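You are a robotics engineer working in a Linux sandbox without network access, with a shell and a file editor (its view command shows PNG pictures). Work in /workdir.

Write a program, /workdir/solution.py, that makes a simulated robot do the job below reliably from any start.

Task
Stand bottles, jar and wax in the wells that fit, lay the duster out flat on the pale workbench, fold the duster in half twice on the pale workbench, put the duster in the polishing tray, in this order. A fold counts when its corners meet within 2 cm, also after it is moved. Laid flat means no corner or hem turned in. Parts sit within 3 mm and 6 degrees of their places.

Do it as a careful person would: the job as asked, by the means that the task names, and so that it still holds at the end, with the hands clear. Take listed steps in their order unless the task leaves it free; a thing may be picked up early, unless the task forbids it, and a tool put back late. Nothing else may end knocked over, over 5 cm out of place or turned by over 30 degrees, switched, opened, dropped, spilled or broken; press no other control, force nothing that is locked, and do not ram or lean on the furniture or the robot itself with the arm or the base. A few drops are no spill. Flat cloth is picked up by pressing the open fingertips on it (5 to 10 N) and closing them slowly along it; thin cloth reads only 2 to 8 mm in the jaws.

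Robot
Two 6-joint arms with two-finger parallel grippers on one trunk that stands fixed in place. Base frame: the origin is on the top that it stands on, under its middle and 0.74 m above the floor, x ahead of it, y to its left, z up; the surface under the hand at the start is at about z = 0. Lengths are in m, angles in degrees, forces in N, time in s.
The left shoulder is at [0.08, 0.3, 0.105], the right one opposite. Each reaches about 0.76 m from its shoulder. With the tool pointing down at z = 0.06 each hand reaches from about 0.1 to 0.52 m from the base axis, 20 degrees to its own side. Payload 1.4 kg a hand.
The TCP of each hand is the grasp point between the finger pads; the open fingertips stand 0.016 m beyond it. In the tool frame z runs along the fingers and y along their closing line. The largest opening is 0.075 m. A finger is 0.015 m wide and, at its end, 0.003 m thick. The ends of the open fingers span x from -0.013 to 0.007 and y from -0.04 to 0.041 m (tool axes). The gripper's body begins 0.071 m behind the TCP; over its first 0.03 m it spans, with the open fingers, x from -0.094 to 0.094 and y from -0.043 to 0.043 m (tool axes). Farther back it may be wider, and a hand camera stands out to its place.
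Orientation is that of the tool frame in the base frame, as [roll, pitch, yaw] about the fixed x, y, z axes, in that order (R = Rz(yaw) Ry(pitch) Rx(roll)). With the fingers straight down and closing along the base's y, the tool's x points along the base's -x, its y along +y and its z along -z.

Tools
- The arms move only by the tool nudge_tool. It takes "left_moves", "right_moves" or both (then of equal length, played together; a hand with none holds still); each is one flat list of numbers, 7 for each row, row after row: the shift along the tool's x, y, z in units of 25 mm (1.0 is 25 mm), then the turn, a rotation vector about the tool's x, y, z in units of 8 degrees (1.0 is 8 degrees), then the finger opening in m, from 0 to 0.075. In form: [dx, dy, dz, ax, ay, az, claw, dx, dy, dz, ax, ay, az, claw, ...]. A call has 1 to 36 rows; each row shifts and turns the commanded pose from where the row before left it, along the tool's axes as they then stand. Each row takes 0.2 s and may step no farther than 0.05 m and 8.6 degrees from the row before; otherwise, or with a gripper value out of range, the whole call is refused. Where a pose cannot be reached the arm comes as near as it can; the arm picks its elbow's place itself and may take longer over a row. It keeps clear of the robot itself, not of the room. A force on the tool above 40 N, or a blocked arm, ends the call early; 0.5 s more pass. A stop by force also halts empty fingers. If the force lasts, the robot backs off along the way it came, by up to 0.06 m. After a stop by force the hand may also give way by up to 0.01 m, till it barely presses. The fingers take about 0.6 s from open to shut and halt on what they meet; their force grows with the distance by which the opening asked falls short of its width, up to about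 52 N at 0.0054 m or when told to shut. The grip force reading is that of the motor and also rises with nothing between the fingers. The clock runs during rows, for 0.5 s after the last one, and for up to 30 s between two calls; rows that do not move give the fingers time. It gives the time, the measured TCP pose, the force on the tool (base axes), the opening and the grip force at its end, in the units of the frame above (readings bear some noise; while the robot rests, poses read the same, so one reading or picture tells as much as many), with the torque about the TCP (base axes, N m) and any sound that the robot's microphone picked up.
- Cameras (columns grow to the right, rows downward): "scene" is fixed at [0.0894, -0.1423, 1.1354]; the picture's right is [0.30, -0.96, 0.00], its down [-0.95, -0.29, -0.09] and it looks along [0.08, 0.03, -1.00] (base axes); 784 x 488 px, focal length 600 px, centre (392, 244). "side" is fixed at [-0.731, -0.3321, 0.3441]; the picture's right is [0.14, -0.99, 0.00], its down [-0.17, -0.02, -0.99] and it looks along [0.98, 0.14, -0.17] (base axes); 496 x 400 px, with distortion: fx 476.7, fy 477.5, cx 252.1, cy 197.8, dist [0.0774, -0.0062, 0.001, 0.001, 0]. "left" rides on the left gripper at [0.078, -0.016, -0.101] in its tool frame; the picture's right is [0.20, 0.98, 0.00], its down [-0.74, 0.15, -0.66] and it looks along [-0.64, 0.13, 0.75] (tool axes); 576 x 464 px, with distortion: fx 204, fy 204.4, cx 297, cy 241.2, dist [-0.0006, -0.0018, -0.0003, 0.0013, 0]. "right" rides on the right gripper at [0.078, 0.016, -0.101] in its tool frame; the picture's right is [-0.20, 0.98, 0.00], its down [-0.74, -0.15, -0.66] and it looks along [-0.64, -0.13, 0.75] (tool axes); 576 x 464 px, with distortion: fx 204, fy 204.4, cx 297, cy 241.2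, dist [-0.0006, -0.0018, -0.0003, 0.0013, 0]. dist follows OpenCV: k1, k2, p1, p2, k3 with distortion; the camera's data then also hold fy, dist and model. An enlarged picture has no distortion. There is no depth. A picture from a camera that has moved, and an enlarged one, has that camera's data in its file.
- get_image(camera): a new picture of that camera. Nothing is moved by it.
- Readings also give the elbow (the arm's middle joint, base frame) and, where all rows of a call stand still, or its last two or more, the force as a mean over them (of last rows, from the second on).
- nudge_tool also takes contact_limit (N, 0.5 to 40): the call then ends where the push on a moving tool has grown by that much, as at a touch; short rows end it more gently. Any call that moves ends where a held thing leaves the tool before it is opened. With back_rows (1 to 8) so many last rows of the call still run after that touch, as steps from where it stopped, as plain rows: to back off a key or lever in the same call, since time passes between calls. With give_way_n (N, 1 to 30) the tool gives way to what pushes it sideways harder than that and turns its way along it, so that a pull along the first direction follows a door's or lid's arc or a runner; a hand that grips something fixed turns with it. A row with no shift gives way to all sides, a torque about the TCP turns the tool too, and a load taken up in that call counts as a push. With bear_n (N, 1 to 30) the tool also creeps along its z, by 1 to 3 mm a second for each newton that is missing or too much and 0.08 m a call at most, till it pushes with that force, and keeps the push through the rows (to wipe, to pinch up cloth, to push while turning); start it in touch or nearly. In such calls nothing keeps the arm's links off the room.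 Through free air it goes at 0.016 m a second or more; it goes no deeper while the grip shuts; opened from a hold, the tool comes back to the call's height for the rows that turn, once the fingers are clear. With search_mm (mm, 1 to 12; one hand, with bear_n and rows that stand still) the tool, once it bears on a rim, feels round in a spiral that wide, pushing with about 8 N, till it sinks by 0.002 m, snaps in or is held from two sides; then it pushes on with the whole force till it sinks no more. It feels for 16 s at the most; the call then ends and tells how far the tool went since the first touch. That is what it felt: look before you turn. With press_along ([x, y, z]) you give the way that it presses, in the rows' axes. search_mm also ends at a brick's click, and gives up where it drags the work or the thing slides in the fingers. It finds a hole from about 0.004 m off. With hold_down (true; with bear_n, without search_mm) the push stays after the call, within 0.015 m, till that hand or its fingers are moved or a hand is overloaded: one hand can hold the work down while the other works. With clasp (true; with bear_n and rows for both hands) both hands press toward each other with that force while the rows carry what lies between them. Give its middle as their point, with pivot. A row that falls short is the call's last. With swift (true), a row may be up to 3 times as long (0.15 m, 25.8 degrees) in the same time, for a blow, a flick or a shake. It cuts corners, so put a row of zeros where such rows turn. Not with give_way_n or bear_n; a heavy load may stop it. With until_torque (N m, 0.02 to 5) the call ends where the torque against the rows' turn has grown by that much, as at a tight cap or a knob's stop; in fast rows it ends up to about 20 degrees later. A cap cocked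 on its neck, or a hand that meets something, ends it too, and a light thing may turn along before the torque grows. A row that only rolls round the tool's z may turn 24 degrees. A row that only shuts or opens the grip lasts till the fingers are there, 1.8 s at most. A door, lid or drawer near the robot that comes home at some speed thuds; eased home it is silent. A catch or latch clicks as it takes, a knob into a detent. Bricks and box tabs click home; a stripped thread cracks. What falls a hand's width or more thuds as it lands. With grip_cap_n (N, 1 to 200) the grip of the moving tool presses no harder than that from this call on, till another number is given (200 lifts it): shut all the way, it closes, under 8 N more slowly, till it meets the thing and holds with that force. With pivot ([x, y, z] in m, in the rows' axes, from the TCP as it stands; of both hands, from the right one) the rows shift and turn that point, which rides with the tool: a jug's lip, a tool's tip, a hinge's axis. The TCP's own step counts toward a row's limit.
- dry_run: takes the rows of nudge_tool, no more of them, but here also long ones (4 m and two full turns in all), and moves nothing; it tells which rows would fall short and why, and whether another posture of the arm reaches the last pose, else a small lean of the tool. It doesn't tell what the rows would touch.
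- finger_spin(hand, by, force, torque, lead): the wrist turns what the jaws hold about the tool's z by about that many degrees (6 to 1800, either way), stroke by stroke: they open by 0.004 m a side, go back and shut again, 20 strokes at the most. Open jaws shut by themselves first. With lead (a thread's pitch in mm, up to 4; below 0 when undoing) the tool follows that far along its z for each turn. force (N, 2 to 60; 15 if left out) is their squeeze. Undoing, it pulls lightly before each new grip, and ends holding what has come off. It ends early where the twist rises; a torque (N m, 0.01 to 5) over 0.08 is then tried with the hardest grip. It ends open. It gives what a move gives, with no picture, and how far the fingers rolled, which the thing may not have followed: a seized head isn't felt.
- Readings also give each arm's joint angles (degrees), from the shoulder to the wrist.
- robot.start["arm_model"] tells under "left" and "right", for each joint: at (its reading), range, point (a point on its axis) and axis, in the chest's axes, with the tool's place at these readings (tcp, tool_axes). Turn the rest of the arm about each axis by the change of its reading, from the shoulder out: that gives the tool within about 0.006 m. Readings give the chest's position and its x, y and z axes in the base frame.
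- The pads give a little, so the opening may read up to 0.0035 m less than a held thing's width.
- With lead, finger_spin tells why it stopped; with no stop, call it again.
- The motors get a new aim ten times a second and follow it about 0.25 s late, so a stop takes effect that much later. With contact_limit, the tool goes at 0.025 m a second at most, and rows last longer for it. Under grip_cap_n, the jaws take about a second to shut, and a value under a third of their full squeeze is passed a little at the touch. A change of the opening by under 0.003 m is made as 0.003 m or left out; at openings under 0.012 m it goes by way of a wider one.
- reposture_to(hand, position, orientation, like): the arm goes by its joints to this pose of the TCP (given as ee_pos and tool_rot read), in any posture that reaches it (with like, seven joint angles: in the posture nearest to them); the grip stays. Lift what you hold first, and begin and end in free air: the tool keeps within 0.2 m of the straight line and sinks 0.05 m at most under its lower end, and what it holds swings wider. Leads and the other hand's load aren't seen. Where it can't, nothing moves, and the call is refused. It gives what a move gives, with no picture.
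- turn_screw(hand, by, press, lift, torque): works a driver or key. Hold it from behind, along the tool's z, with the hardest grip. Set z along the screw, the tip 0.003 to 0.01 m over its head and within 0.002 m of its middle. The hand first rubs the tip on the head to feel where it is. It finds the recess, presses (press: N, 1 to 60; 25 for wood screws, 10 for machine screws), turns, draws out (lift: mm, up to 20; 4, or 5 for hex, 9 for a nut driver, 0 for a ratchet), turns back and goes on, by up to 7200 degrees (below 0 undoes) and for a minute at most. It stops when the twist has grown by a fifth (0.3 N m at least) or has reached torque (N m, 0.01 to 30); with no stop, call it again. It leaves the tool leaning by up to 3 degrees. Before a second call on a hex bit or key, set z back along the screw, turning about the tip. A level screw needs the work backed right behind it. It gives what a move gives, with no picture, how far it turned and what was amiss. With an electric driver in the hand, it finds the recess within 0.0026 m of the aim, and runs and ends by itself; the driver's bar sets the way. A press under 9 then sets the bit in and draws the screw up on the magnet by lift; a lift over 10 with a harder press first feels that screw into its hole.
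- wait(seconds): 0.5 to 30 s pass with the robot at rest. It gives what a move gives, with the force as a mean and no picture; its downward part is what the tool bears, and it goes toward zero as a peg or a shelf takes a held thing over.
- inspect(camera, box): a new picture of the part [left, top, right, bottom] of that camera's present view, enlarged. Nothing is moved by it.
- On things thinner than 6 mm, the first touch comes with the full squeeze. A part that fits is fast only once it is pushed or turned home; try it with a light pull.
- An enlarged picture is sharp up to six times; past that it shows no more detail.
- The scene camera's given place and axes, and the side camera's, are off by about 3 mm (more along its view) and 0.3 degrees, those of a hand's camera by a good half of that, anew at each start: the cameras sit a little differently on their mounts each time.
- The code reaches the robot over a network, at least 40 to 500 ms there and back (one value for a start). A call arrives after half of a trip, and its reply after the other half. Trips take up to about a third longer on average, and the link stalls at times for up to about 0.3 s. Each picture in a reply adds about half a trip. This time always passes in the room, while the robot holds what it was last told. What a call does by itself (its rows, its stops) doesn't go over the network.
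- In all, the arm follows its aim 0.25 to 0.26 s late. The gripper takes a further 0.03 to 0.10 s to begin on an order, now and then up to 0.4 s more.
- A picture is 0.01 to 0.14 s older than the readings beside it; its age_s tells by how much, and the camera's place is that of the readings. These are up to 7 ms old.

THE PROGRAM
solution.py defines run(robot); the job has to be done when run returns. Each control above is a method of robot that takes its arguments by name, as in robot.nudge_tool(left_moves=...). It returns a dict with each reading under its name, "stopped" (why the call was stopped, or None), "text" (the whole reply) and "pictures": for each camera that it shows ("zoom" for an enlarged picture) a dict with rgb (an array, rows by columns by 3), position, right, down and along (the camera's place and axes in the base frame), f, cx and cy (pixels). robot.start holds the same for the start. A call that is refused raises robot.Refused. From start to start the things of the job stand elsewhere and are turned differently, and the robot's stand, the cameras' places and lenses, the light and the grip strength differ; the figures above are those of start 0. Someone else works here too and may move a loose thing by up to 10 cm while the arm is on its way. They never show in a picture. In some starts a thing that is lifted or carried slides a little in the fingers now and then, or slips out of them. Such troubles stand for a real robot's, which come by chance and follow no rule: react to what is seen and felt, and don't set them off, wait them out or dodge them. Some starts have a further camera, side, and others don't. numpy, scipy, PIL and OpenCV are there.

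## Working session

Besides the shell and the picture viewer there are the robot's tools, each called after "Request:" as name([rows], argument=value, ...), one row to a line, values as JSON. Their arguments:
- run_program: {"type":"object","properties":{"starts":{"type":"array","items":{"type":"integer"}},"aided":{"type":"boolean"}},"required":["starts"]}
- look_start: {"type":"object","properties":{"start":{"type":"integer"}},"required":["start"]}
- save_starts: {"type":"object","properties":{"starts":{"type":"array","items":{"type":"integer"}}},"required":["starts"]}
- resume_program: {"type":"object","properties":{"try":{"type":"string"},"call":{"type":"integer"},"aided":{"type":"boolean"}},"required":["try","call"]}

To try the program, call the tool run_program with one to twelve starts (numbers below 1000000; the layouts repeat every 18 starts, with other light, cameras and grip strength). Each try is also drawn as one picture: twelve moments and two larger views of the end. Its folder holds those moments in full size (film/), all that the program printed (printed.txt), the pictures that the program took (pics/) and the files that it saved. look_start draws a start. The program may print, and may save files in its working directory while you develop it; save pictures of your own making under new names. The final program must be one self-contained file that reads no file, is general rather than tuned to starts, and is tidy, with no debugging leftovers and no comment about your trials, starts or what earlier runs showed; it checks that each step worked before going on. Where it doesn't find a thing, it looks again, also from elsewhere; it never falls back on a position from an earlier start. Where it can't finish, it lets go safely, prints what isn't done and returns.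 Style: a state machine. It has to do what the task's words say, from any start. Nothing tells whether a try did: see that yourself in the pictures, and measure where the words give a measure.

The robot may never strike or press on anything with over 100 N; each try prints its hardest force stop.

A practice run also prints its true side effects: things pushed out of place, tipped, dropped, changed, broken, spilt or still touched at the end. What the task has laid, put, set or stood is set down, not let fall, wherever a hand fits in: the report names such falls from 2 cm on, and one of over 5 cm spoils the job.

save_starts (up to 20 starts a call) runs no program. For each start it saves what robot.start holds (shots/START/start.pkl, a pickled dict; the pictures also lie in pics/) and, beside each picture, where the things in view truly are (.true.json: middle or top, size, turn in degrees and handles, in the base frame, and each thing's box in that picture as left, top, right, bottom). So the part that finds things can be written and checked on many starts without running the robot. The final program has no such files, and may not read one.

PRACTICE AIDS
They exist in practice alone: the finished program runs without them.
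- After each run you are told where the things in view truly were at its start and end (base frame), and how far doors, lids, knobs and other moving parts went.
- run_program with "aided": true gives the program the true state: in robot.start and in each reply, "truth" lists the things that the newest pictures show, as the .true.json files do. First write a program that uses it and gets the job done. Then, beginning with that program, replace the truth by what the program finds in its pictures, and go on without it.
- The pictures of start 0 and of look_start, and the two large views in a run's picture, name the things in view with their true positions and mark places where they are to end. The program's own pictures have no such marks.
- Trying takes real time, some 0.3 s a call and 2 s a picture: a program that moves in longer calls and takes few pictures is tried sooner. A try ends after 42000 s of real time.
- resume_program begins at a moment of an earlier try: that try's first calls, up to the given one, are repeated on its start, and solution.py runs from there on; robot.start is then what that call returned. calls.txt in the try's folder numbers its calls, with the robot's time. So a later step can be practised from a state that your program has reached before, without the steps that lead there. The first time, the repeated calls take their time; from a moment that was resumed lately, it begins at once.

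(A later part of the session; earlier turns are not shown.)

```bash
cd /workdir && ls && wc -l parts/*.py && cat dev/sol_batch.py
```

```text
dev
parts
parts_old10
parts_old11
parts_old12
parts_old13
parts_old14
parts_old15
parts_old16
parts_old17
parts_old18
parts_old19
parts_old20
parts_old21
parts_old22
parts_old23
parts_old7
parts_old8
parts_old9
pics
runs
shots
solution.py
start0
view
   162 parts/10_base.py
   275 parts/20_arm.py
   336 parts/30_tray.py
   248 parts/40_room.py
   123 parts/50_slide.py
   176 parts/55_wells.py
   216 parts/60_cloth.py
   206 parts/70_hands.py
   238 parts/80_spread.py
   457 parts/85_fold.py
   184 parts/90_job.py
  2621 total
import sys; sys.path.insert(0,'/workdir/dev')
import w
def run(robot): w.fresh(robot,minutes=62,redo=50)
```

```bash
cd /workdir && cat parts/80_spread.py
```

```text
# --------------------------------------------------------- spreading the duster

PINCH, TAUT, EAR = 0.05, 0.37, 0.0092
NEAR_HEM, HANGING, EDGE_IN_REACH = 0.145, (0.43, 0.42), 0.64


def bar(middle, z, span, yaws, turn=0.0, leans=(0, 0)):
    """A station for both hands, a span apart on a line that is turned from the y axis."""
    return [vec(middle + side * span / 2 * toward(90 + turn), z, yaw + turn, lean)
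            for side, yaw, lean in zip((1, -1), yaws, leans)]


class Pair:
    """Two pinches and the way on which they lift the cloth until it hangs across the robot's front."""

    def __init__(self, pinches, turn, centre_y):
        self.pinches, self.turn, self.centre_y, self.by_hem = pinches, turn, centre_y, bool(pinches[0].step)
        self.yaws = [pinch.yaw - turn for pinch in pinches]
        line = pinches[0].end - pinches[1].end
        self.span = np.linalg.norm(line) - 0.004
        middle, goal, slant = pinches[1].end + line / 2, vec(0.37, centre_y), wrap(heading(line) - 90)
        self.lift = [bar(middle + (goal - middle) * t, 0.06 + 0.2 * t, self.span, [y + (turn - slant) * (1 - t) for y in self.yaws],
                         slant * (1 - t), [pinch.lean * (1 - t) for pinch in pinches]) for t in np.linspace(0, 1, 5)]

    def at(self, x, z):
        """The station at a distance and height; held by its hem, the cloth hangs down farther."""
        return bar(vec(x, self.centre_y), z + 0.024 * (self.by_hem and z > 0.2), self.span, self.yaws)


class Spreader:
    """Gets the duster flat by lifting it again and again by two tips of its outline and laying it out."""

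    def __init__(self, hands):
        self.hands, self.room, self.rig = hands, hands.room, hands.rig
        self.random = np.random.default_rng(0)
        self.centre_y = 0.03 * self.room.open_side
        self.laid_outward, self.folded, self.wiped = False, False, []
        self.share, self.stalls, self.ripples = 0.0, 0, 0.0

    def tip_pinches(self, arm, outline, tip, turn):
        """The pinches that an arm can make at a tip, each with its cost."""
        options = []
        for yaw, cost in ((-90, 0), (-45, 0.5), (0, 0.7), (45, 1.2)):
            yaw = turn + arm.side * yaw
            spot, closing = outline.spot(tip, yaw, PINCH), toward(yaw + 90)
            if spot is not None:
                drift = PINCH / 2 * np.clip(2 * closing @ toward(tip.inward), -1, 1) * closing
                cost += dist(spot, tip.place) / 0.02 + 3 * (abs(wrap(yaw - arm.bearing(spot))) > 108)
                options += [(cost + abs(pinch.lean) / 30, pinch)
                            for pinch in self.hands.pinches(arm, spot, yaw, PINCH, drift)]
        return options

    def hem_pinches(self, outline, stretch):
        """The turn of a whole hem that faces the robot and the pinches that take it by its edge, if there are such."""
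        turn, pinches = heading(-stretch.outward), []
        if stretch.length < 0.31 or abs(turn) > 30 or stretch.along_weave < 0.4 or stretch.bulge > 0.03:
            return []
        for arm, tip in zip(self.rig.arms, sorted(stretch.ends, key=lambda tip: -tip.place[1])):
            for place in tip.place - arm.side * np.outer((0.016, 0.022, 0.028), toward(turn + 90)):
                if outline.grid.read(outline.depth, place + HEM_DEPTH * toward(turn)) > 0.012:
                    break
            with contextlib.suppress(Setback):
                pinches.append(self.hands.hem_pinch(arm, outline, place, toward(turn), turn - 90 * arm.side, 1))
        return [(-9, turn, *pinches)] if len(pinches) == 2 and all(map(self.hands.can_make, pinches)) else []

    def plan_pair(self, outline, stretch):
        """The best way for the two hands to take a stretch by its ends, or None."""
        hands, options = self.hands, self.hem_pinches(outline, stretch)
        for tips in (stretch.ends, stretch.ends[::-1]):
            turn = wrap(heading(tips[0].place - tips[1].place) - 90)
            if abs(turn) < 110:
                choices = [self.tip_pinches(arm, outline, tip, turn) for arm, tip in zip(self.rig.arms, tips)]
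                cost = abs(turn) / 45 + 2 * (outline.share > 0.8) * (stretch.outward @ toward(turn) > 0)
                options += [(a + b + cost, turn, left, right) for (a, left), (b, right) in itertools.product(*choices)]
        options = (option for option in sorted(options, key=lambda option: option[0]) if hands.apart(option[2:]))
        for _, turn, *pinches in itertools.islice(options, 4):
            pair = Pair(pinches, turn, self.centre_y)
            try:
                hands.course(self.rig.arms, [[vec(p.end, 0.01, p.yaw, p.lean) for p in pinches], *pair.lift,
                                             *(pair.at(*station) for station in (HANGING, *self.inward_way(), (0.24, 0.03)))])
                return pair
            except Setback:
                continue
        return None

    def corner_wipe(self, outline):
        """The stroke that skims outward over a turned-in corner of a flat part of the duster, or None."""
        sheet = Sheet(outline)
        corners = sorted(sheet.points(), key=lambda corner: corner[0][0])
        if self.laid_outward and outline.share > 0.85:
            corners = corners[:2]
        elif outline.share < 0.92 or sheet.side_gap > 0.015 or max(gap for _, gap in corners) > 0.032:
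            return None
        for corner, gap in corners:
            before = [0.035] + [earlier for place, earlier in self.wiped if dist(corner, place) < 0.04]
            if EAR <= gap < before[-1] - 0.003 and len(before) < 3:
                arm, out, run = self.rig.arms[int(corner[1] < sheet.middle[1])], unit(corner - sheet.middle), 0.035 + 2 * gap
                strokes = [pinch for turn in (0, 45, -45, 90, -90) for pinch in self.hands.pinches(
                    arm, corner - (run + 0.006) * out, arm.bearing(corner) + turn, 0.0, run * out)]
                if strokes:
                    self.wiped.append((corner, gap))
                    return min(strokes, key=lambda stroke: abs(stroke.lean))
        return None

    def wipe(self, stroke):
        """Skim a fingertip along the stroke, just above the cloth, and press down at its end."""
        self.hands.come_down([stroke])
        stroke.arm.settle(*stroke.pose(0.006))
        stroke.arm.follow([stroke.pose(0.006, 1)], step=0.006)
        self.hands.press([stroke], [1] * 8, None, 3)
        self.rig.rise([stroke.arm], 0.04)

    def step(self, outline):
        """Wipe a turned-in corner flat, or else lift and lay the duster once, in the way that promises most.

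        A duster that is flat but for its corners is turned over, so that what is tucked under comes to the top, and
        more ripples are let pass afterwards. A folded one is taken by its open edge. The longer nothing changes, the
        more chance has a say.
        """
        stroke = self.corner_wipe(outline)
        if stroke:
            return self.wipe(stroke)
        turn_over = outline.share > 0.93 and not self.laid_outward
        near_first = -2 if self.folded else 2 * (turn_over or self.laid_outward)
        self.stalls = self.stalls + 1 if abs(outline.share - self.share) < 0.05 and not turn_over else 0
        self.ripples = 0.0 if self.folded else min(self.ripples + 0.001 * turn_over, 0.004)
        self.laid_outward, self.folded, self.wiped, self.share = False, False, [], outline.share

        def merit(stretch):
            return stretch.merit - near_first * stretch.outward[0] + self.random.normal(0, 0.2 + 0.4 * self.stalls)

        for stretch in sorted(outline.stretches(), key=merit, reverse=True)[:10]:
            pair = self.plan_pair(outline, stretch)
            if pair:
                far_side = stretch.outward @ toward(pair.turn) > 0
                self.hands.take(pair.pinches)
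                self.hang(pair)
                if pair.span > 0.28 and (turn_over or far_side and outline.share > 0.7):
                    return self.lay_outward(pair)
                return self.lay_inward(pair, not far_side and pair.span > 0.26)
        return self.toss(outline)

    def hang(self, pair):
        """Lift the cloth, draw it taut between the hands, and shake it out."""
        hands, arms = self.hands, self.rig.arms
        hands.carry(arms, [*pair.lift, pair.at(*HANGING)])
        reached = pair.span
        while reached > pair.span - 0.015 and pair.span < TAUT:
            pair.span += 0.025
            hands.carry(arms, [pair.at(*HANGING)])
            reached = dist(arms[0].tip(), arms[1].tip())
        pair.span = min(reached + 0.004, TAUT)
        hands.carry(arms, [pair.at(*HANGING)])
        hands.shake(arms, 3)

    def lay_outward(self, pair):
        """Lay the cloth away from the robot, which leaves its free hem flat and near."""
        end = min(self.room.front - 0.04, 0.56)
        stations = (0.29, 0.36), (0.28, 0.325), (0.42, 0.25), (end, 0.1), (end, 0.02)
        self.hands.carry(self.rig.arms, [pair.at(*station) for station in stations])
        self.hands.let_go(self.rig.arms)
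        self.laid_outward = True

    def inward_way(self):
        """Stations (x, z) on which the cloth comes toward the robot over the bench's edge, if there is one."""
        front = self.room.front
        if front > EDGE_IN_REACH:
            return (0.63, 0.36), (0.63, 0.325), (0.42, 0.21)
        return (front + 0.06, 0.35), (front + 0.07, 0.2), (front - 0.05, 0.1), (front - 0.15, 0.06)

    def lay_inward(self, pair, gently):
        """Draw the cloth toward the robot, which opens what is folded under."""
        hands, arms, end = self.hands, self.rig.arms, NEAR_HEM + PINCH + 0.008
        hands.carry(arms, [pair.at(*station) for station in (*self.inward_way(), (end + 0.07, 0.045))])
        landing = gently and hands.together(*(
            hands.pinches(arm, at[:2] - drift, at[3], pinch.width, drift) for arm, at, pinch in zip(arms, pair.at(end, 0), pair.pinches)
            for drift in [(rot_z(-pair.turn) @ pinch.drift)[:2]]))
        if landing:
            self.land(landing, pair.by_hem)
        else:
            hands.carry(arms, [pair.at(end, 0.015)])
            hands.let_go(arms)

    def land(self, pinches, by_hem):
        """Set held corners down so that they point the right way, unroll them, and draw the hem straight."""
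        rig, arms = self.rig, self.rig.arms

        def pose(pinch, back, z, tilt):
            poses = ((vec(pinch.end + [back, 0], z) - R @ FINGERTIP, R) for R in (rot_y(t) @ pinch.R for t in range(tilt, -1, -4)))
            return next((pose for pose in poses if slack(pinch.arm.joints_for(*pose)) > 2), pinch.pose(z, 1))

        tilt = 0 if by_hem else 28
        stations = (0.022, 0.035, tilt), (0.012, 0.01, tilt), (0, 0.007, 0)
        self.hands.run(arms, lines(arms, [[pose(pinch, *station) for pinch in pinches] for station in stations], 0.01, 5))
        self.hands.undo(pinches)
        rig.follow(arms, [[(p + [-0.015, arm.side * 0.008, 0], R) for arm in arms for p, R in [arm.aimed()]]], step=0.005,
                   bear_n=5, press_along=downward(pinches))
        rig.rise(arms, 0.04)
        overhang = NEAR_HEM + SIDE + 0.008 + 0.02 * by_hem - self.room.front
        if overhang > 0.004:
            self.draw_in(vec(-overhang, -0.4 * overhang * self.room.open_side))

    def draw_in(self, way):
        """Slide the flat cloth toward the robot, where the bench is too short for it."""
        both = self.hands.together(*(
            [pinch for yaw in (0, -45, -90) for pinch in self.hands.pinches(
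                arm, vec(NEAR_HEM + 0.05, self.centre_y + arm.side * 0.12), arm.side * yaw, 0.04, way)] for arm in self.rig.arms))
        if both:
            self.hands.push(both, 5)

    def toss(self, outline):
        """Lift the duster with one hand, shake it out, and lay it down between the arms.

        Out at the side it is taken by its inner part, as the rest may lie over clutter.
        """
        hands, side = self.hands, 1 if outline.middle[1] > -0.1 * self.room.open_side else -1
        arm = self.rig.arms[side < 0]
        merits = np.minimum(outline.depth[outline.mask], 0.028) - 0.18 * np.maximum(abs(outline.cells[:, 1]), SIDE_LIMIT)
        merits += self.random.uniform(0, 0.005, len(merits))
        pinches = (pinch for spot in outline.cells[np.argsort(-merits)[:4000:40]] for turn in (0, 45, -45, 90, -90)
                   for pinch in hands.pinches(arm, spot, arm.bearing(spot) + turn, 0.06))
        pinch = next(pinches, None)
        if pinch is None:
            raise Setback("no place on the duster is within reach")
        hands.take([pinch])
        roll, start = pinch.yaw - arm.bearing(pinch.spot), pinch.spot
        raised = arm.axis[:2] + max(arm.radius(start), 0.3) * toward(arm.bearing(start))

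        def station(place, z):
            return [vec(place, z, arm.bearing(place) + roll, 0)]

        swing = [arm.axis[:2] + 0.42 * toward(angle) for angle in np.linspace(arm.bearing(start), -50 * side, 5)]
        hands.carry([arm], [[vec(start, 0.12, pinch.yaw, pinch.lean)], station(raised, 0.33), *(station(place, 0.55) for place in swing)])
        hands.shake([arm], 3)
        hands.carry([arm], [station(vec(0.33, self.centre_y + y * side), z) for y, z in ((-0.12, 0.5), (-0.11, 0.3), (0.14, 0.03))])
        hands.let_go([arm])
```

```bash
cd /workdir && cat parts/85_fold.py
```

```text
# ------------------------------------------- folding the duster and putting it away

HALF, TWO_LAYERS = SIDE / 2, 0.0015
STRIP_X, STRIP_END, FOLD_EDGE_Y = 0.215, (0.345, 0.08), 0.05
SCOOP_TILT, BITE_TILT, SCOOP_WIDTH, SCOOP_DEPTH, HEM_INSET = 69, 60, 0.04, 0.021, 0.013
RIDGE_LEAN, RIDGE_PACE, SCOOP_INSET, JAMMED = 44, 0.0033, 0.006, 0.005
FOLD_DEPTH, WIPING, GRAZING, SHRINK, WIPED_ON = 0.028, 0.019, -0.001, 0.007, 0.003
ROLLING, STEADY, DRAWING, FREE, FIXED = (3, 4, 14), (2, 6, 4), (2, 6, 10), (10, 10, 10), (0.01, 0.01, 0.01)


def is_flat(outline, ripples):
    sheet = Sheet(outline)
    return (sheet.shown == 1 and outline.share > 0.955 - 5 * ripples and sheet.side_gap < 0.01 + ripples / 4
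            and sheet.fits(SIDE, SIDE, 0.02 + ripples, 0.012, 0.012 + ripples)
            and all(gap < EAR + ripples / 4 for _, gap in sheet.points()))


def is_strip(outline, rumpled=0.0):
    sheet = Sheet(outline)
    return sheet.shown > 0.7 and sheet.fits(SIDE, HALF, 0.014 + rumpled, 0.007 + rumpled / 4, 0.01 + rumpled / 2)


def is_packet(outline):
    size = Sheet(outline).size
    return outline.share > 0.215 and size.min() > HALF - 0.02 and size.max() < HALF + 0.022


def corners_meet(outline, side, moved=False):
    """Whether the red cross on a packet puts the top layer's corner on the open corner.

    Until the packet has been moved, a step in its outline tells of a shifted layer, and a furrow from the fold's far
    corner of one that was left behind.
    """
    sheet = Sheet(outline)
    k = np.argmax(sheet.corners @ (1, side))
    corner, hems = sheet.corners[k], []
    for u, v in itertools.permutations([unit(sheet.corners[k - j] - corner) for j in (1, 3)]):
        line, clearness = outline.check_line(corner + HALF / 2 * u + 0.028 * v, corner + HALF / 2 * u + 0.11 * v, 0.026)
        if clearness < CLEAR_LINE:
            return False
        hems.append(line - (HALF / 2 - 0.001) * u)
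    offset = dist(crossing(*hems), corner)
    if moved:
        return offset < 0.018
    bend = sheet.corners[np.argmax(sheet.corners @ (1, -side))] - sheet.middle
    return offset < 0.0135 and sheet.stray < 0.008 and outline.crease(sheet.middle + 0.7 * bend, sheet.middle + 0.1 * bend) < 0.085


class End:
    """The side of the folded duster that lies toward the tray: its corners, and the ways along it and into the cloth."""

    def __init__(self, outline, side, corners=None):
        corners = Sheet(outline).corners if corners is None else np.array(corners)
        self.inner, self.outer = sorted(corners[np.argsort(side * corners[:, 1])[:2]], key=lambda corner: corner[0])
        self.outline, self.along = outline, unit(self.outer - self.inner)
        self.yaw = heading(self.along)
        self.inward = side * toward(self.yaw + 90)

    def wall(self):
        """Points of the upright plane through the end, near the outer corner: by their inset, then by their height."""
        feet = self.outer - np.arange(-0.012, 0.1, 0.0005)[:, None] * self.along
        return np.dstack(np.broadcast_arrays(feet[:, :1], feet[:, 1:], np.arange(-0.028, 0.04, 0.0005)))

    def tunnel(self, cam):
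        """What a hand picture shows of a tunnel near the outer corner: its mouth, that corner, and the height free for a finger.

        The hem stands as high as it rises above both its flanks, or above the inner one if it has that much shade below it.
        """
        wall = self.wall()
        rgb, heights = sample(cam["rgb"], project(cam, wall)), wall[0, :, 2]
        yellow, light = tints(rgb, 1.0)[2], ndimage.gaussian_filter(rgb.sum(2, dtype=float), 1)
        wood, weave = np.median(yellow[:10]), np.median(yellow[-80:, -30:])
        cloth = ndimage.binary_opening(yellow - np.minimum.accumulate(yellow, 1) > (weave - wood) / 4, np.ones((3, 1)))
        span = np.flatnonzero((cloth & (yellow > (2 * wood + weave) / 3))[:, heights < 0.036].any(1))
        if len(span) < 100:
            return self.outer, self.outer, 0.0
        hem = heights[cloth[span].argmax(1)]
        shade = 0.0005 * ((light[span] < 0.62 * np.median(light[:, :20])) & (heights < hem[:, None])).sum(1)
        hem, shade = (ndimage.uniform_filter1d(ndimage.median_filter(profile, 7), 11) for profile in (hem, shade))
        outer, inner = hem - np.minimum.accumulate(hem), hem - np.minimum.accumulate(hem[::-1])[::-1]
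        clear = np.minimum(inner, np.maximum(outer, shade))
        k = int(np.median(np.flatnonzero(clear >= 0.7 * clear.max())))
        level, places = hem[k] - clear[k], wall[span[[k, 0]], 0, :2]
        places += (level - 0.001) * (places - cam["position"][:2]) / (cam["position"][2] - level)
        return *places, ndimage.minimum_filter1d(clear, 21).max()

    def floor(self, tip):
        """Points of the bench below a raised corner and before it: by their inset, then by their way back."""
        insets, back = np.meshgrid(np.arange(0, 0.05, 0.0005), np.arange(0.008, 0.06, 0.0005), indexing="ij")
        return vec(tip[:2], 0.002) - insets[..., None] * vec(self.along, 0) - back[..., None] * vec(self.inward, 0)

    def layer_left(self, cam, tip):
        """Whether a hand picture shows cloth on the bench below the raised corner."""
        yellow = tints(sample(cam["rgb"], project(cam, self.floor(tip))), 1.0)[2]
        return (yellow[:32, :20] > np.percentile(yellow[:, -20:], 85) + 0.08).mean() > 0.3


class Wish:
    """Where a hand's fingertips are to be, and the tool axes liked there.

    Give tells how readily the hand turns away from these: about the vertical, the closing line and the tool's x.
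    """

    def __init__(self, arm, place, R, width=0.0, give=ROLLING):
        self.arm, self.place, self.R, self.width, self.give = arm, place, R, width, np.array(give, float)

    def pitched(self, angle):
        """The turns that swing the fingertips outward by about that angle."""
        turn = self.R.T @ vec(toward(self.arm.bearing(self.place) - 90), 0) * angle
        return vec(0, turn[1], turn[0]) / self.give * (self.give > 1)

    def pose(self, turns):
        a, b, c = turns * self.give
        R = rot_z(a) @ self.R @ rot_y(b) @ rot_x(c)
        return self.place - R @ FINGERTIP, R


def grant(room, stations):
    """For each station's wishes, the nearest poses that the arms can take side by side."""
    def lacks(wishes, turns):
        parts, balls = [], []
        for wish, own in zip(wishes, turns.reshape(-1, 3)):
            q = wish.arm.joints_for(*wish.pose(own))
            gap = room.clearance(wish.arm, q, wish.width, touching=True, others=False)
            parts += [6 - np.minimum(q - JOINT_LOW, JOINT_HIGH - q), 7 - 1000 * gap]
            balls.append(wish.arm.spheres(q, wish.width))
        return np.maximum(vec(*parts, 32 - 1000 * ball_gap(*balls) if len(balls) == 2 else 0), 0)

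    def best(wishes, firsts):
        fits = [least_squares(lambda x: vec(x - 5, 3 * lacks(wishes, x - 5)), first + 5, max_nfev=60, xtol=1e-4, ftol=1e-3)
                for first in firsts]
        return min(fits, key=lambda fit: fit.cost).x - 5

    course, turns, random = [], None, np.random.default_rng(0)
    for wishes in stations:
        if turns is not None:
            turns = best(wishes, [turns])
        if turns is None or lacks(wishes, turns).max() > 1:
            turns = best(wishes, [vec(*(wish.pitched(angle) for wish in wishes)) + random.normal(0, 1, 3 * len(wishes))
                                  for angle in range(0, 81, 8)])
        if lacks(wishes, turns).max() > 3:
            raise Setback(f"the hands cannot get to {np.round(wishes[0].place, 2)}")
        course.append([wish.pose(own) for wish, own in zip(wishes, turns.reshape(-1, 3))])
    return course


class Folder:
    """Folds the duster by lifting it along the line of the fold and laying it down, and draws it into the tray."""

    def __init__(self, hands):
        self.hands, self.room, self.rig = hands, hands.room, hands.rig
        self.side = self.room.open_side
        self.near, self.far = self.rig.arms[::self.side]
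        self.ridges = itertools.cycle(((0.014, 0.067, 0.053), (0.016, 0.062, 0.051), (0.012, 0.064, 0.052)))

    def fold_sheet(self, outline):
        """The first fold: it leaves a strip that lies across the robot's front with its open edge away.

        Where the bench's edge is within reach, the strip is drawn in over it, so that no corner lands turned under.
        """
        hands, arms, front = self.hands, self.rig.arms, self.room.front
        right, left = Sheet(outline).ends(vec(0, 1))
        along = unit(left - right)
        spots = [outline.check_line(end + 0.015 * way, end + 0.08 * way, 0.014)[0][0] for end, way in ((left, -along), (right, along))]
        turn, span = heading(spots[0] - spots[1]) - 90, dist(*spots) + 0.004
        pinches = hands.together(*(hands.pinches(arm, spot, turn - 90 * arm.side, PINCH) for arm, spot in zip(arms, spots)))
        if pinches is None:
            raise Setback("the middles of the duster's sides are out of reach")
        hands.take(pinches)
        hands.carry(arms, [bar(np.mean(spots, 0), 0.19, span, (-90, 90), turn)], 0.02)
        if front > EDGE_IN_REACH:
            stations = (0.505, 0.19), (0.515, 0.16), (0.335, 0.07)
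        else:
            stations = (front + 0.04, 0.2), (front + 0.045, 0.11), (front - 0.07, 0.06)
        hands.carry(arms, [bar(vec(x, 0.025 * self.side), z, span, (-90, 90))
                           for x, z in (*stations, (STRIP_X + 0.05, 0.025), (STRIP_X, 0.008))])
        hands.let_go(arms, 0.02)

    def come_over(self, pinch):
        """Bring a hand over its spot, from the side if the other already holds the cloth and has to tilt away."""
        arm, other = pinch.arm, self.rig.other(pinch.arm)
        approach, neighbour = [(0, 0.065)], []
        if other.holding:
            place = vec(other.tip()[:2], 0.02)
            aside = grant(self.room, [[Wish(other, place, other.aimed()[1]),
                                       Wish(arm, vec(pinch.spot, 0.012), pinch.R, pinch.width, FIXED)]])[0][0]
            other.follow([aside], step=0.015)
            other.settle(*aside)
            approach, neighbour = [(0, 0.05), (0.03, 0.07), (0.08, 0.09)], [Wish(other, place, aside[1], give=FIXED)]
        wishes = [Wish(arm, vec(pinch.spot + [0, arm.side * y], z), pinch.R, pinch.width, FREE) for y, z in approach]
        first, *rest = [poses[0] for poses in grant(self.room, [[wish, *neighbour] for wish in wishes])[::-1]]
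        self.room.travel(arm, arm.joints_for(*first), pinch.width)
        if rest and arm.follow(rest, step=0.015):
            raise Setback(f"the {arm.name} hand met something on its way")

    def hem_pinch(self, end, place):
        return self.hands.hem_pinch(self.near, end.outline, place, end.inward, end.yaw, 2)

    def grip_hem(self, pinch):
        arm = pinch.arm
        if arm.follow([pinch.pose(0.02)], step=0.015):
            raise Setback("the fingers met something on their way down")
        arm.settle(*pinch.pose(0.02))
        arm.follow([pinch.pose(0.009)], step=0.008)
        self.hands.gather([pinch])

    def raise_ridge(self, end):
        """Stroke the open edge inward so that both layers stand up in a ridge, and hold that, leaning away from the end."""
        inset, depth, width = next(self.ridges)
        spot = end.outline.edge_from(end.outer + depth * end.inward, -end.along) - (inset + OPEN / 2) * end.along
        pinches = [Pinch(self.near, spot, end.yaw - 90 * self.side, lean, OPEN, -OPEN / 2 * end.along) for lean in np.linspace(0, RIDGE_LEAN, 9)]
        self.hands.come_down(pinches[:1])
        self.hands.stroke(pinches[:1], closing(OPEN, width, RIDGE_PACE, 2), 8)
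        self.pin([(pinch, width) for pinch in pinches])
        return pinches[-1]

    def pin(self, steps):
        """Keep bearing on the cloth while a hand goes through these pinches and openings, and afterwards."""
        (pinches, widths), arm = zip(*steps, *steps[-1:] * 2), steps[0][0].arm
        (p, R), rock = arm.aimed(), 0.004 * np.sin(np.radians([pinch.lean for pinch in pinches]))
        heights = (p + R @ FINGERTIP)[2] + rock - rock[0]
        path = [arm.joints_for(*pinch.pose(z, 1 - width / OPEN)) for pinch, z, width in zip(pinches, heights, widths)]
        arm.play(path, widths, bear_n=6, press_along=downward(pinches), hold_down=True)
        arm.holding = True

    def smooth_ridge(self, pinch):
        self.pin([(pinch, width) for width in np.linspace(pinch.arm.width, OPEN, 8)])

    def unpin(self, pinch):
        pinch.arm.follow([pinch.pose(z) for z in (0.03, 0.08)], step=0.015)
        pinch.arm.holding = False

    def spatula(self, end, place, depth, z, width=SCOOP_WIDTH, tilt=SCOOP_TILT):
        """The tilted pose whose lower fingertip lies at a height, so deep in the cloth from a place on its end."""
        R = upright(end.yaw) @ rot_x(-tilt * self.side)
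        return vec(place + depth * end.inward, z) + np.sign(R[2, 1]) * R[:, 1] * width / 2 - R @ FINGERTIP, R

    def face(self, end, place):
        self.room.travel(self.far, self.far.joints_for(*self.spatula(end, place, -0.035, 0.03, tilt=BITE_TILT)), SCOOP_WIDTH)

    def stoop(self, end, place):
        """Bring the tilted hand's lower fingertip down on the bench, just short of the cloth."""
        low = self.spatula(end, place, -0.014, 0.009)
        self.far.follow([self.spatula(end, place, -0.02, 0.016, tilt=BITE_TILT), low], step=0.012)
        self.far.settle(*low)
        self.far.follow([self.spatula(end, place, -0.012, GRAZING)])

    def find_tunnel(self, end, ridge):
        """The mouth of the tunnel under a ridge and the corner beside it; a low ridge is pinched up higher first."""
        for steps in ((), (1, 1, 2, 2), (1, 1, 2, 2)):
            if steps:
                self.pin([(ridge, self.near.width - step * RIDGE_PACE) for step in steps])
            mouth, corner, height = end.tunnel(hand_close_up(self.rig, self.far, end.wall().reshape(-1, 3)))
            if height > 0.008:
                break
        if height < 0.005:
            self.smooth_ridge(ridge)
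            self.unpin(ridge)
            raise Setback("the corner's two layers did not stand up")
        return mouth, corner

    def scoop(self, end):
        """Slip a finger under a ridge, smooth that again, slide the finger out to the open corner, and take both layers there."""
        arm, ridge = self.far, self.raise_ridge(end)
        self.face(end, end.outer + 0.01 * end.along)
        mouth, corner = self.find_tunnel(end, ridge)
        self.stoop(end, mouth)
        arm.follow([self.spatula(end, mouth, 0.012, GRAZING)], step=0.006)
        self.smooth_ridge(ridge)
        place = corner + ((end.outer - corner) @ end.along - SCOOP_INSET - 0.006) * end.along
        arm.follow([self.spatula(end, place, SCOOP_DEPTH, GRAZING + 0.002)], step=0.004)
        self.mark("in")
        self.bite(end, place, SCOOP_DEPTH)
        self.unpin(ridge)
        arm.follow([self.spatula(end, place, SCOOP_DEPTH, 0.043, 0, BITE_TILT)], step=0.01, grip_cap_n=200)
        arm.holding = True
        self.mark("shut")
        tip = arm.tip()
        if arm.reading("width") <= TWO_LAYERS or end.layer_left(hand_close_up(self.rig, arm, end.floor(tip).reshape(-1, 3)), tip):
            self.put_back(end, place, SCOOP_DEPTH)
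            raise Setback("the fingers did not get both layers")

    def bite(self, end, place, depth):
        """Close the tilted hand on its lower finger."""
        arm, widths = self.far, vec(np.arange(SCOOP_WIDTH - 0.005, 0.0125, -0.005), 0, 0, 0)
        tilts = np.interp(widths, (0.01, SCOOP_WIDTH), (BITE_TILT, SCOOP_TILT))
        arm.play([arm.joints_for(*self.spatula(end, place, depth, 0.006 + 0.17 * (SCOOP_WIDTH - width), width, tilt))
                  for width, tilt in zip(widths, tilts)], widths)
        arm.hold(rows=2, grip_cap_n=40)

    def put_back(self, end, place, depth):
        """Lay down what the tilted hand holds, and draw its finger out."""
        arm = self.far
        arm.follow([self.spatula(end, place, depth, 0.008, 0, BITE_TILT)], step=0.01)
        arm.follow([self.spatula(end, place, depth, 0.005, 0.02, BITE_TILT)] * 3, width=0.02)
        arm.follow([self.spatula(end, place, *at, 0.02, BITE_TILT) for at in ((-0.02, 0.005), (-0.03, 0.05))], step=0.01)
        arm.holding = False

    def mark(self, tag):
        pass

    def release(self, arms, course):
        """Open the fingers a little while moving on, so that they wipe the held edge flat."""
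        paths = lines(arms, course, 0.006, 7.5)
        self.rig.play(arms, paths, np.minimum(0.013 + 0.01 * np.arange(len(paths[0])), WIPING))
        for arm in arms:
            arm.holding = False

    def holding_end(self, grips, stations):
        """The poses of both hands for stations of the held end of the strip.

        A grip is how far from the open corner a hand holds the cloth, along the end and into the strip. A station
        is the place of that corner, the end's heading, the slope down which the cloth runs, the opening, and the hands' rolls.
        """
        def wish(arm, corner, yaw, slope, width, rolls):
            inset, depth = grips[arm]
            run = vec(np.cos(np.radians(slope)) * self.side * toward(yaw + 90), -np.sin(np.radians(slope)))
            return Wish(arm, corner - vec(inset * toward(yaw), 0) + depth * run, upright(yaw) @ rot_x(self.side * rolls[arm is self.far]),
                        width, STEADY if arm is self.far else ROLLING)

        return grant(self.room, [[wish(arm, *station) for arm in self.rig.arms] for station in stations])

    def closed_corner(self, end):
        """The closed corner of the strip's end as it now lies, and the outline that shows it."""
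        low, high = end.inner - [0.1, 0.13], end.inner + [0.08, 0.13]
        for view in (lambda: hand_picture(self.rig, self.near), lambda: self.rig.close_up("scene", self.rig.scene, patch(low, high))):
            outline = outline_in(self.room, view(), low, high)
            for tip in outline.tips() if outline else ():
                if dist(tip.place, end.inner) < 0.05 and abs(wrap(tip.inward - end.yaw - 45 * self.side)) < 25:
                    return tip.place, outline
        raise Setback("the strip's closed corner is not to be seen")

    def lying_end(self, expected, breadth):
        """The open corner and the heading of the strip's lying end, fitted to the edges that the arms leave in view."""
        cam = self.rig.close_up("scene", self.rig.scene, patch(expected - [0.24, 0.1], expected + [0.07, 0.1]))
        yellow = yellower_than_wood(cam["rgb"], self.room.arm_mask(cam) == 0)
        kinds = cv2.GaussianBlur(np.dstack([yellow > 0.23, (yellow < 0.17) & (yellow > -0.1)]).astype(np.float32), (0, 0), 1.5)
        insets, runs = np.meshgrid(np.arange(-0.06, 0.25, 0.001), np.arange(-0.11, 0.035, 0.001), indexing="ij")
        count, fits = int(breadth / 0.001), []
        for yaw in np.arange(-16.0, 17):
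            places = expected - insets[..., None] * toward(yaw) + self.side * runs[..., None] * toward(yaw + 90)
            cloth, wood = np.moveaxis(sample(kinds, project(cam, np.dstack([places, 0 * runs + 0.003]))), -1, 0)
            outer, inner, end = (np.roll(cloth, 2 * way, axis) * np.roll(wood, -2 * way, axis) for axis, way in ((0, -1), (0, 1), (1, 1)))
            sides, end = (outer[:120] + inner[count:count + 120]).cumsum(1), end.cumsum(0)
            score = (sides[:, 70:] - sides[:, :-70]) + (end[count:count + 120] - end[:120])[:, 70:]
            score -= 300 * abs(runs[:120, 70:])
            i, j = np.unravel_index(score.argmax(), score.shape)
            fits.append((score.max(), places[i, j + 70], yaw))
        score, corner, yaw = max(fits, key=lambda fit: fit[0])
        return (corner, yaw) if score > 25 else (expected, 0.0)

    def take_end(self, end):
        """Take the strip's end by both corners; gives that end as it then lies, and where on it the hands hold."""
        breadth = min(dist(end.inner, end.outer), HALF)
        self.scoop(end)
        self.come_over(self.hem_pinch(end, end.inner + HEM_INSET * end.along))
        inner, outline = self.closed_corner(end)
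        depth = SCOOP_DEPTH + 0.002
        end = End(outline, self.side, [inner, self.far.tip()[:2] + SCOOP_INSET * end.along - depth * end.inward])
        hem = self.hem_pinch(end, inner + HEM_INSET * end.along)
        self.grip_hem(hem)
        if self.near.reading("width") > JAMMED:
            self.hands.undo([hem])
            raise Setback("the hem rolled up in the fingers")
        return end, {self.far: (SCOOP_INSET, depth), self.near: (breadth - HEM_INSET, HEM_DEPTH)}

    def fold_strip(self, outline):
        """The second fold: draw one end of the strip up toward the tray, and lay it back on the other end."""
        hands, arms, side = self.hands, self.rig.arms, self.side
        end, grips = self.take_end(End(outline, side))
        (x, y), top = end.outer, -0.19 * side
        lift = self.holding_end(grips, [(vec(x, y + (top - y) * share, z), end.yaw * (1 - share), slope, 0, rolls) for share, z, slope, rolls in (
            (0.02, 0.04, 15, (0, -55)), (0.2, 0.08, 30, (10, -45)), (0.5, 0.13, 40, (20, -35)), (0.8, 0.165, 50, (30, -20)), (1, 0.18, 55, (40, -10)))])
        hands.run(arms, lines(arms, lift + lift[-1:] * 2, 0.015, 7.5))
        self.mark("raised")
        corner, yaw = self.lying_end(vec(x, top + 0.26 * side), Sheet(outline).lengths.min())
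        ahead = side * toward(yaw + 90)
        corner = corner + SHRINK * toward(yaw) - WIPED_ON * ahead
        lay = [(0.004 - z, z, 90, 0) for z in (0.176, 0.135, 0.095, 0.058)] + [(-0.008, 0.027, 150, 0), (0, 0.012, 180, 0)]
        leave = [(run, z, 180, WIPING) for run, z in ((0.011, 0.012), (0.045, 0.01), (0.06, 0.055))]
        course = self.holding_end(grips, [(vec(corner + run * ahead, z), yaw, slope, width, (45, 0)) for run, z, slope, width in lay + leave])
        hands.run(arms, lines(arms, course[:-3], 0.011, 7.5))
        self.release(arms, course[-3:])

    def align(self, outline, anchor, goal, yaw, lead, tolerance):
        """Slide the folded duster under one hand until it lies square with a point of it at a goal; tells whether it had to.

        The hand presses up to a lead ahead of the middle, so that it draws the cloth more than it pushes it, and it
        goes a little too far, as the cloth lags.
        """
        skew = End(outline, self.side).yaw
        if (abs(vec(abs(goal - anchor).max(), skew)) < tolerance).all():
            return False
        spot = outline.middle + [0, np.clip(0.4 * (goal - anchor)[1], -lead, lead)]
        way = 1.1 * (goal + rot_z(-skew)[:2, :2] @ (spot - anchor) - spot)
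        pinch = next(self.hands.pinches(self.near, spot, yaw + skew, OPEN, way, -skew - np.clip(skew / 2, -4, 4)), None)
        if pinch is None:
            raise Setback("the folded duster is out of reach")
        self.hands.push([pinch], 8)
        return True

    def press_fold(self, outline):
        """Flatten the packet's bulging fold, which lets its top half reach farther."""
        fold = End(outline, self.side)
        spot = fold.outer - (0.018 + OPEN / 2) * fold.along + 0.017 * fold.inward
        pinch = next(self.hands.pinches(self.near, spot, fold.yaw - 90 * self.side, OPEN), None)
        if pinch:
            self.hands.push([pinch], 12)

    def align_strip(self, outline):
        """Bring the strip's end to where both hands can get at it."""
        goal = vec(STRIP_END) * [1, self.side]
        return self.align(outline, End(outline, self.side).outer, goal, -90 * self.side, 0.07, (0.025, 10))

    def align_packet(self, outline):
        """Bring the packet's fold beside the tray's free floor."""
        goal = vec(self.room.tray.to_base(vec(FREE_FLOOR, 0))[0], FOLD_EDGE_Y * self.side)
        return self.align(outline, Sheet(outline).ends(vec(0, self.side))[0], goal, 0, 0.0, (0.018, 7))

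    def take_fold(self, fold, middle):
        """Stand the packet's fold up by its closed corner, let it fall on the other hand's finger, and take it by its faces."""
        near, far = self.near, self.far
        hem = self.hem_pinch(fold, fold.inner + 0.018 * fold.along)
        up, *leave = grant(self.room, [[Wish(near, vec(hem.end - back * fold.along - out * fold.inward, z), attitude(fold.yaw, 21), WIPING, STEADY)]
                                       for back, out, z in ((0, 0, 0.027), (0.03, 0.02, 0.027), (0.06, 0.01, 0.06), (0.05, -0.04, 0.1))])
        self.come_over(hem)
        self.grip_hem(hem)
        self.hands.run([near], lines([near], [up], 0.01, 7.5))
        self.face(fold, middle)
        self.stoop(fold, middle)
        far.follow([self.spatula(fold, middle, FOLD_DEPTH, GRAZING + 0.002)], step=0.008)
        self.mark("in")
        self.release([near], leave)
        self.bite(fold, middle, FOLD_DEPTH)
        far.hold(grip_cap_n=200)
        far.holding = True
        self.mark("shut")
        if far.reading("width") <= TWO_LAYERS:
            self.put_back(fold, middle, FOLD_DEPTH)
            raise Setback("the fingers did not get the fold")

    def draw_into_tray(self, outline):
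        """Take the packet by its fold, draw it over the rim, and lay it on the tray's floor."""
        arm, side, fold = self.far, self.side, End(outline, self.side)
        middle = outline.edge_from((fold.inner + fold.outer) / 2 + 0.01 * fold.along, fold.inward)
        x, y = self.room.tray.to_base(vec(FREE_FLOOR, 0))[:2] * [1, side] + [0.01, 0]
        draw = [(0.2, 0.065, -45), (0.12, 0.075, -38), (0.03, 0.07, -22), (-0.022, 0.05, -10), (-0.045, 0.03, -5), (-0.052, 0.02, -5)]
        leave = [(-0.06, 0.045, -5), (-0.062, 0.09, -5)]
        first = Wish(arm, vec(middle + 0.02 * fold.inward, 0.045), upright(fold.yaw) @ rot_x(-55 * side), 0, DRAWING)
        course = grant(self.room, [[first]] + [[Wish(arm, vec(x, (y + run) * side, z), upright(0) @ rot_x(roll * side), 0.035, DRAWING)]
                                               for run, z, roll in draw + leave])
        self.take_fold(fold, middle)
        self.hands.run([arm], lines([arm], course[:-2], 0.015, 7.5))
        self.mark("drawn")
        arm.hold(0.035, 3)
        arm.holding = False
        self.rig.follow([arm], course[-2:], step=0.015)
```

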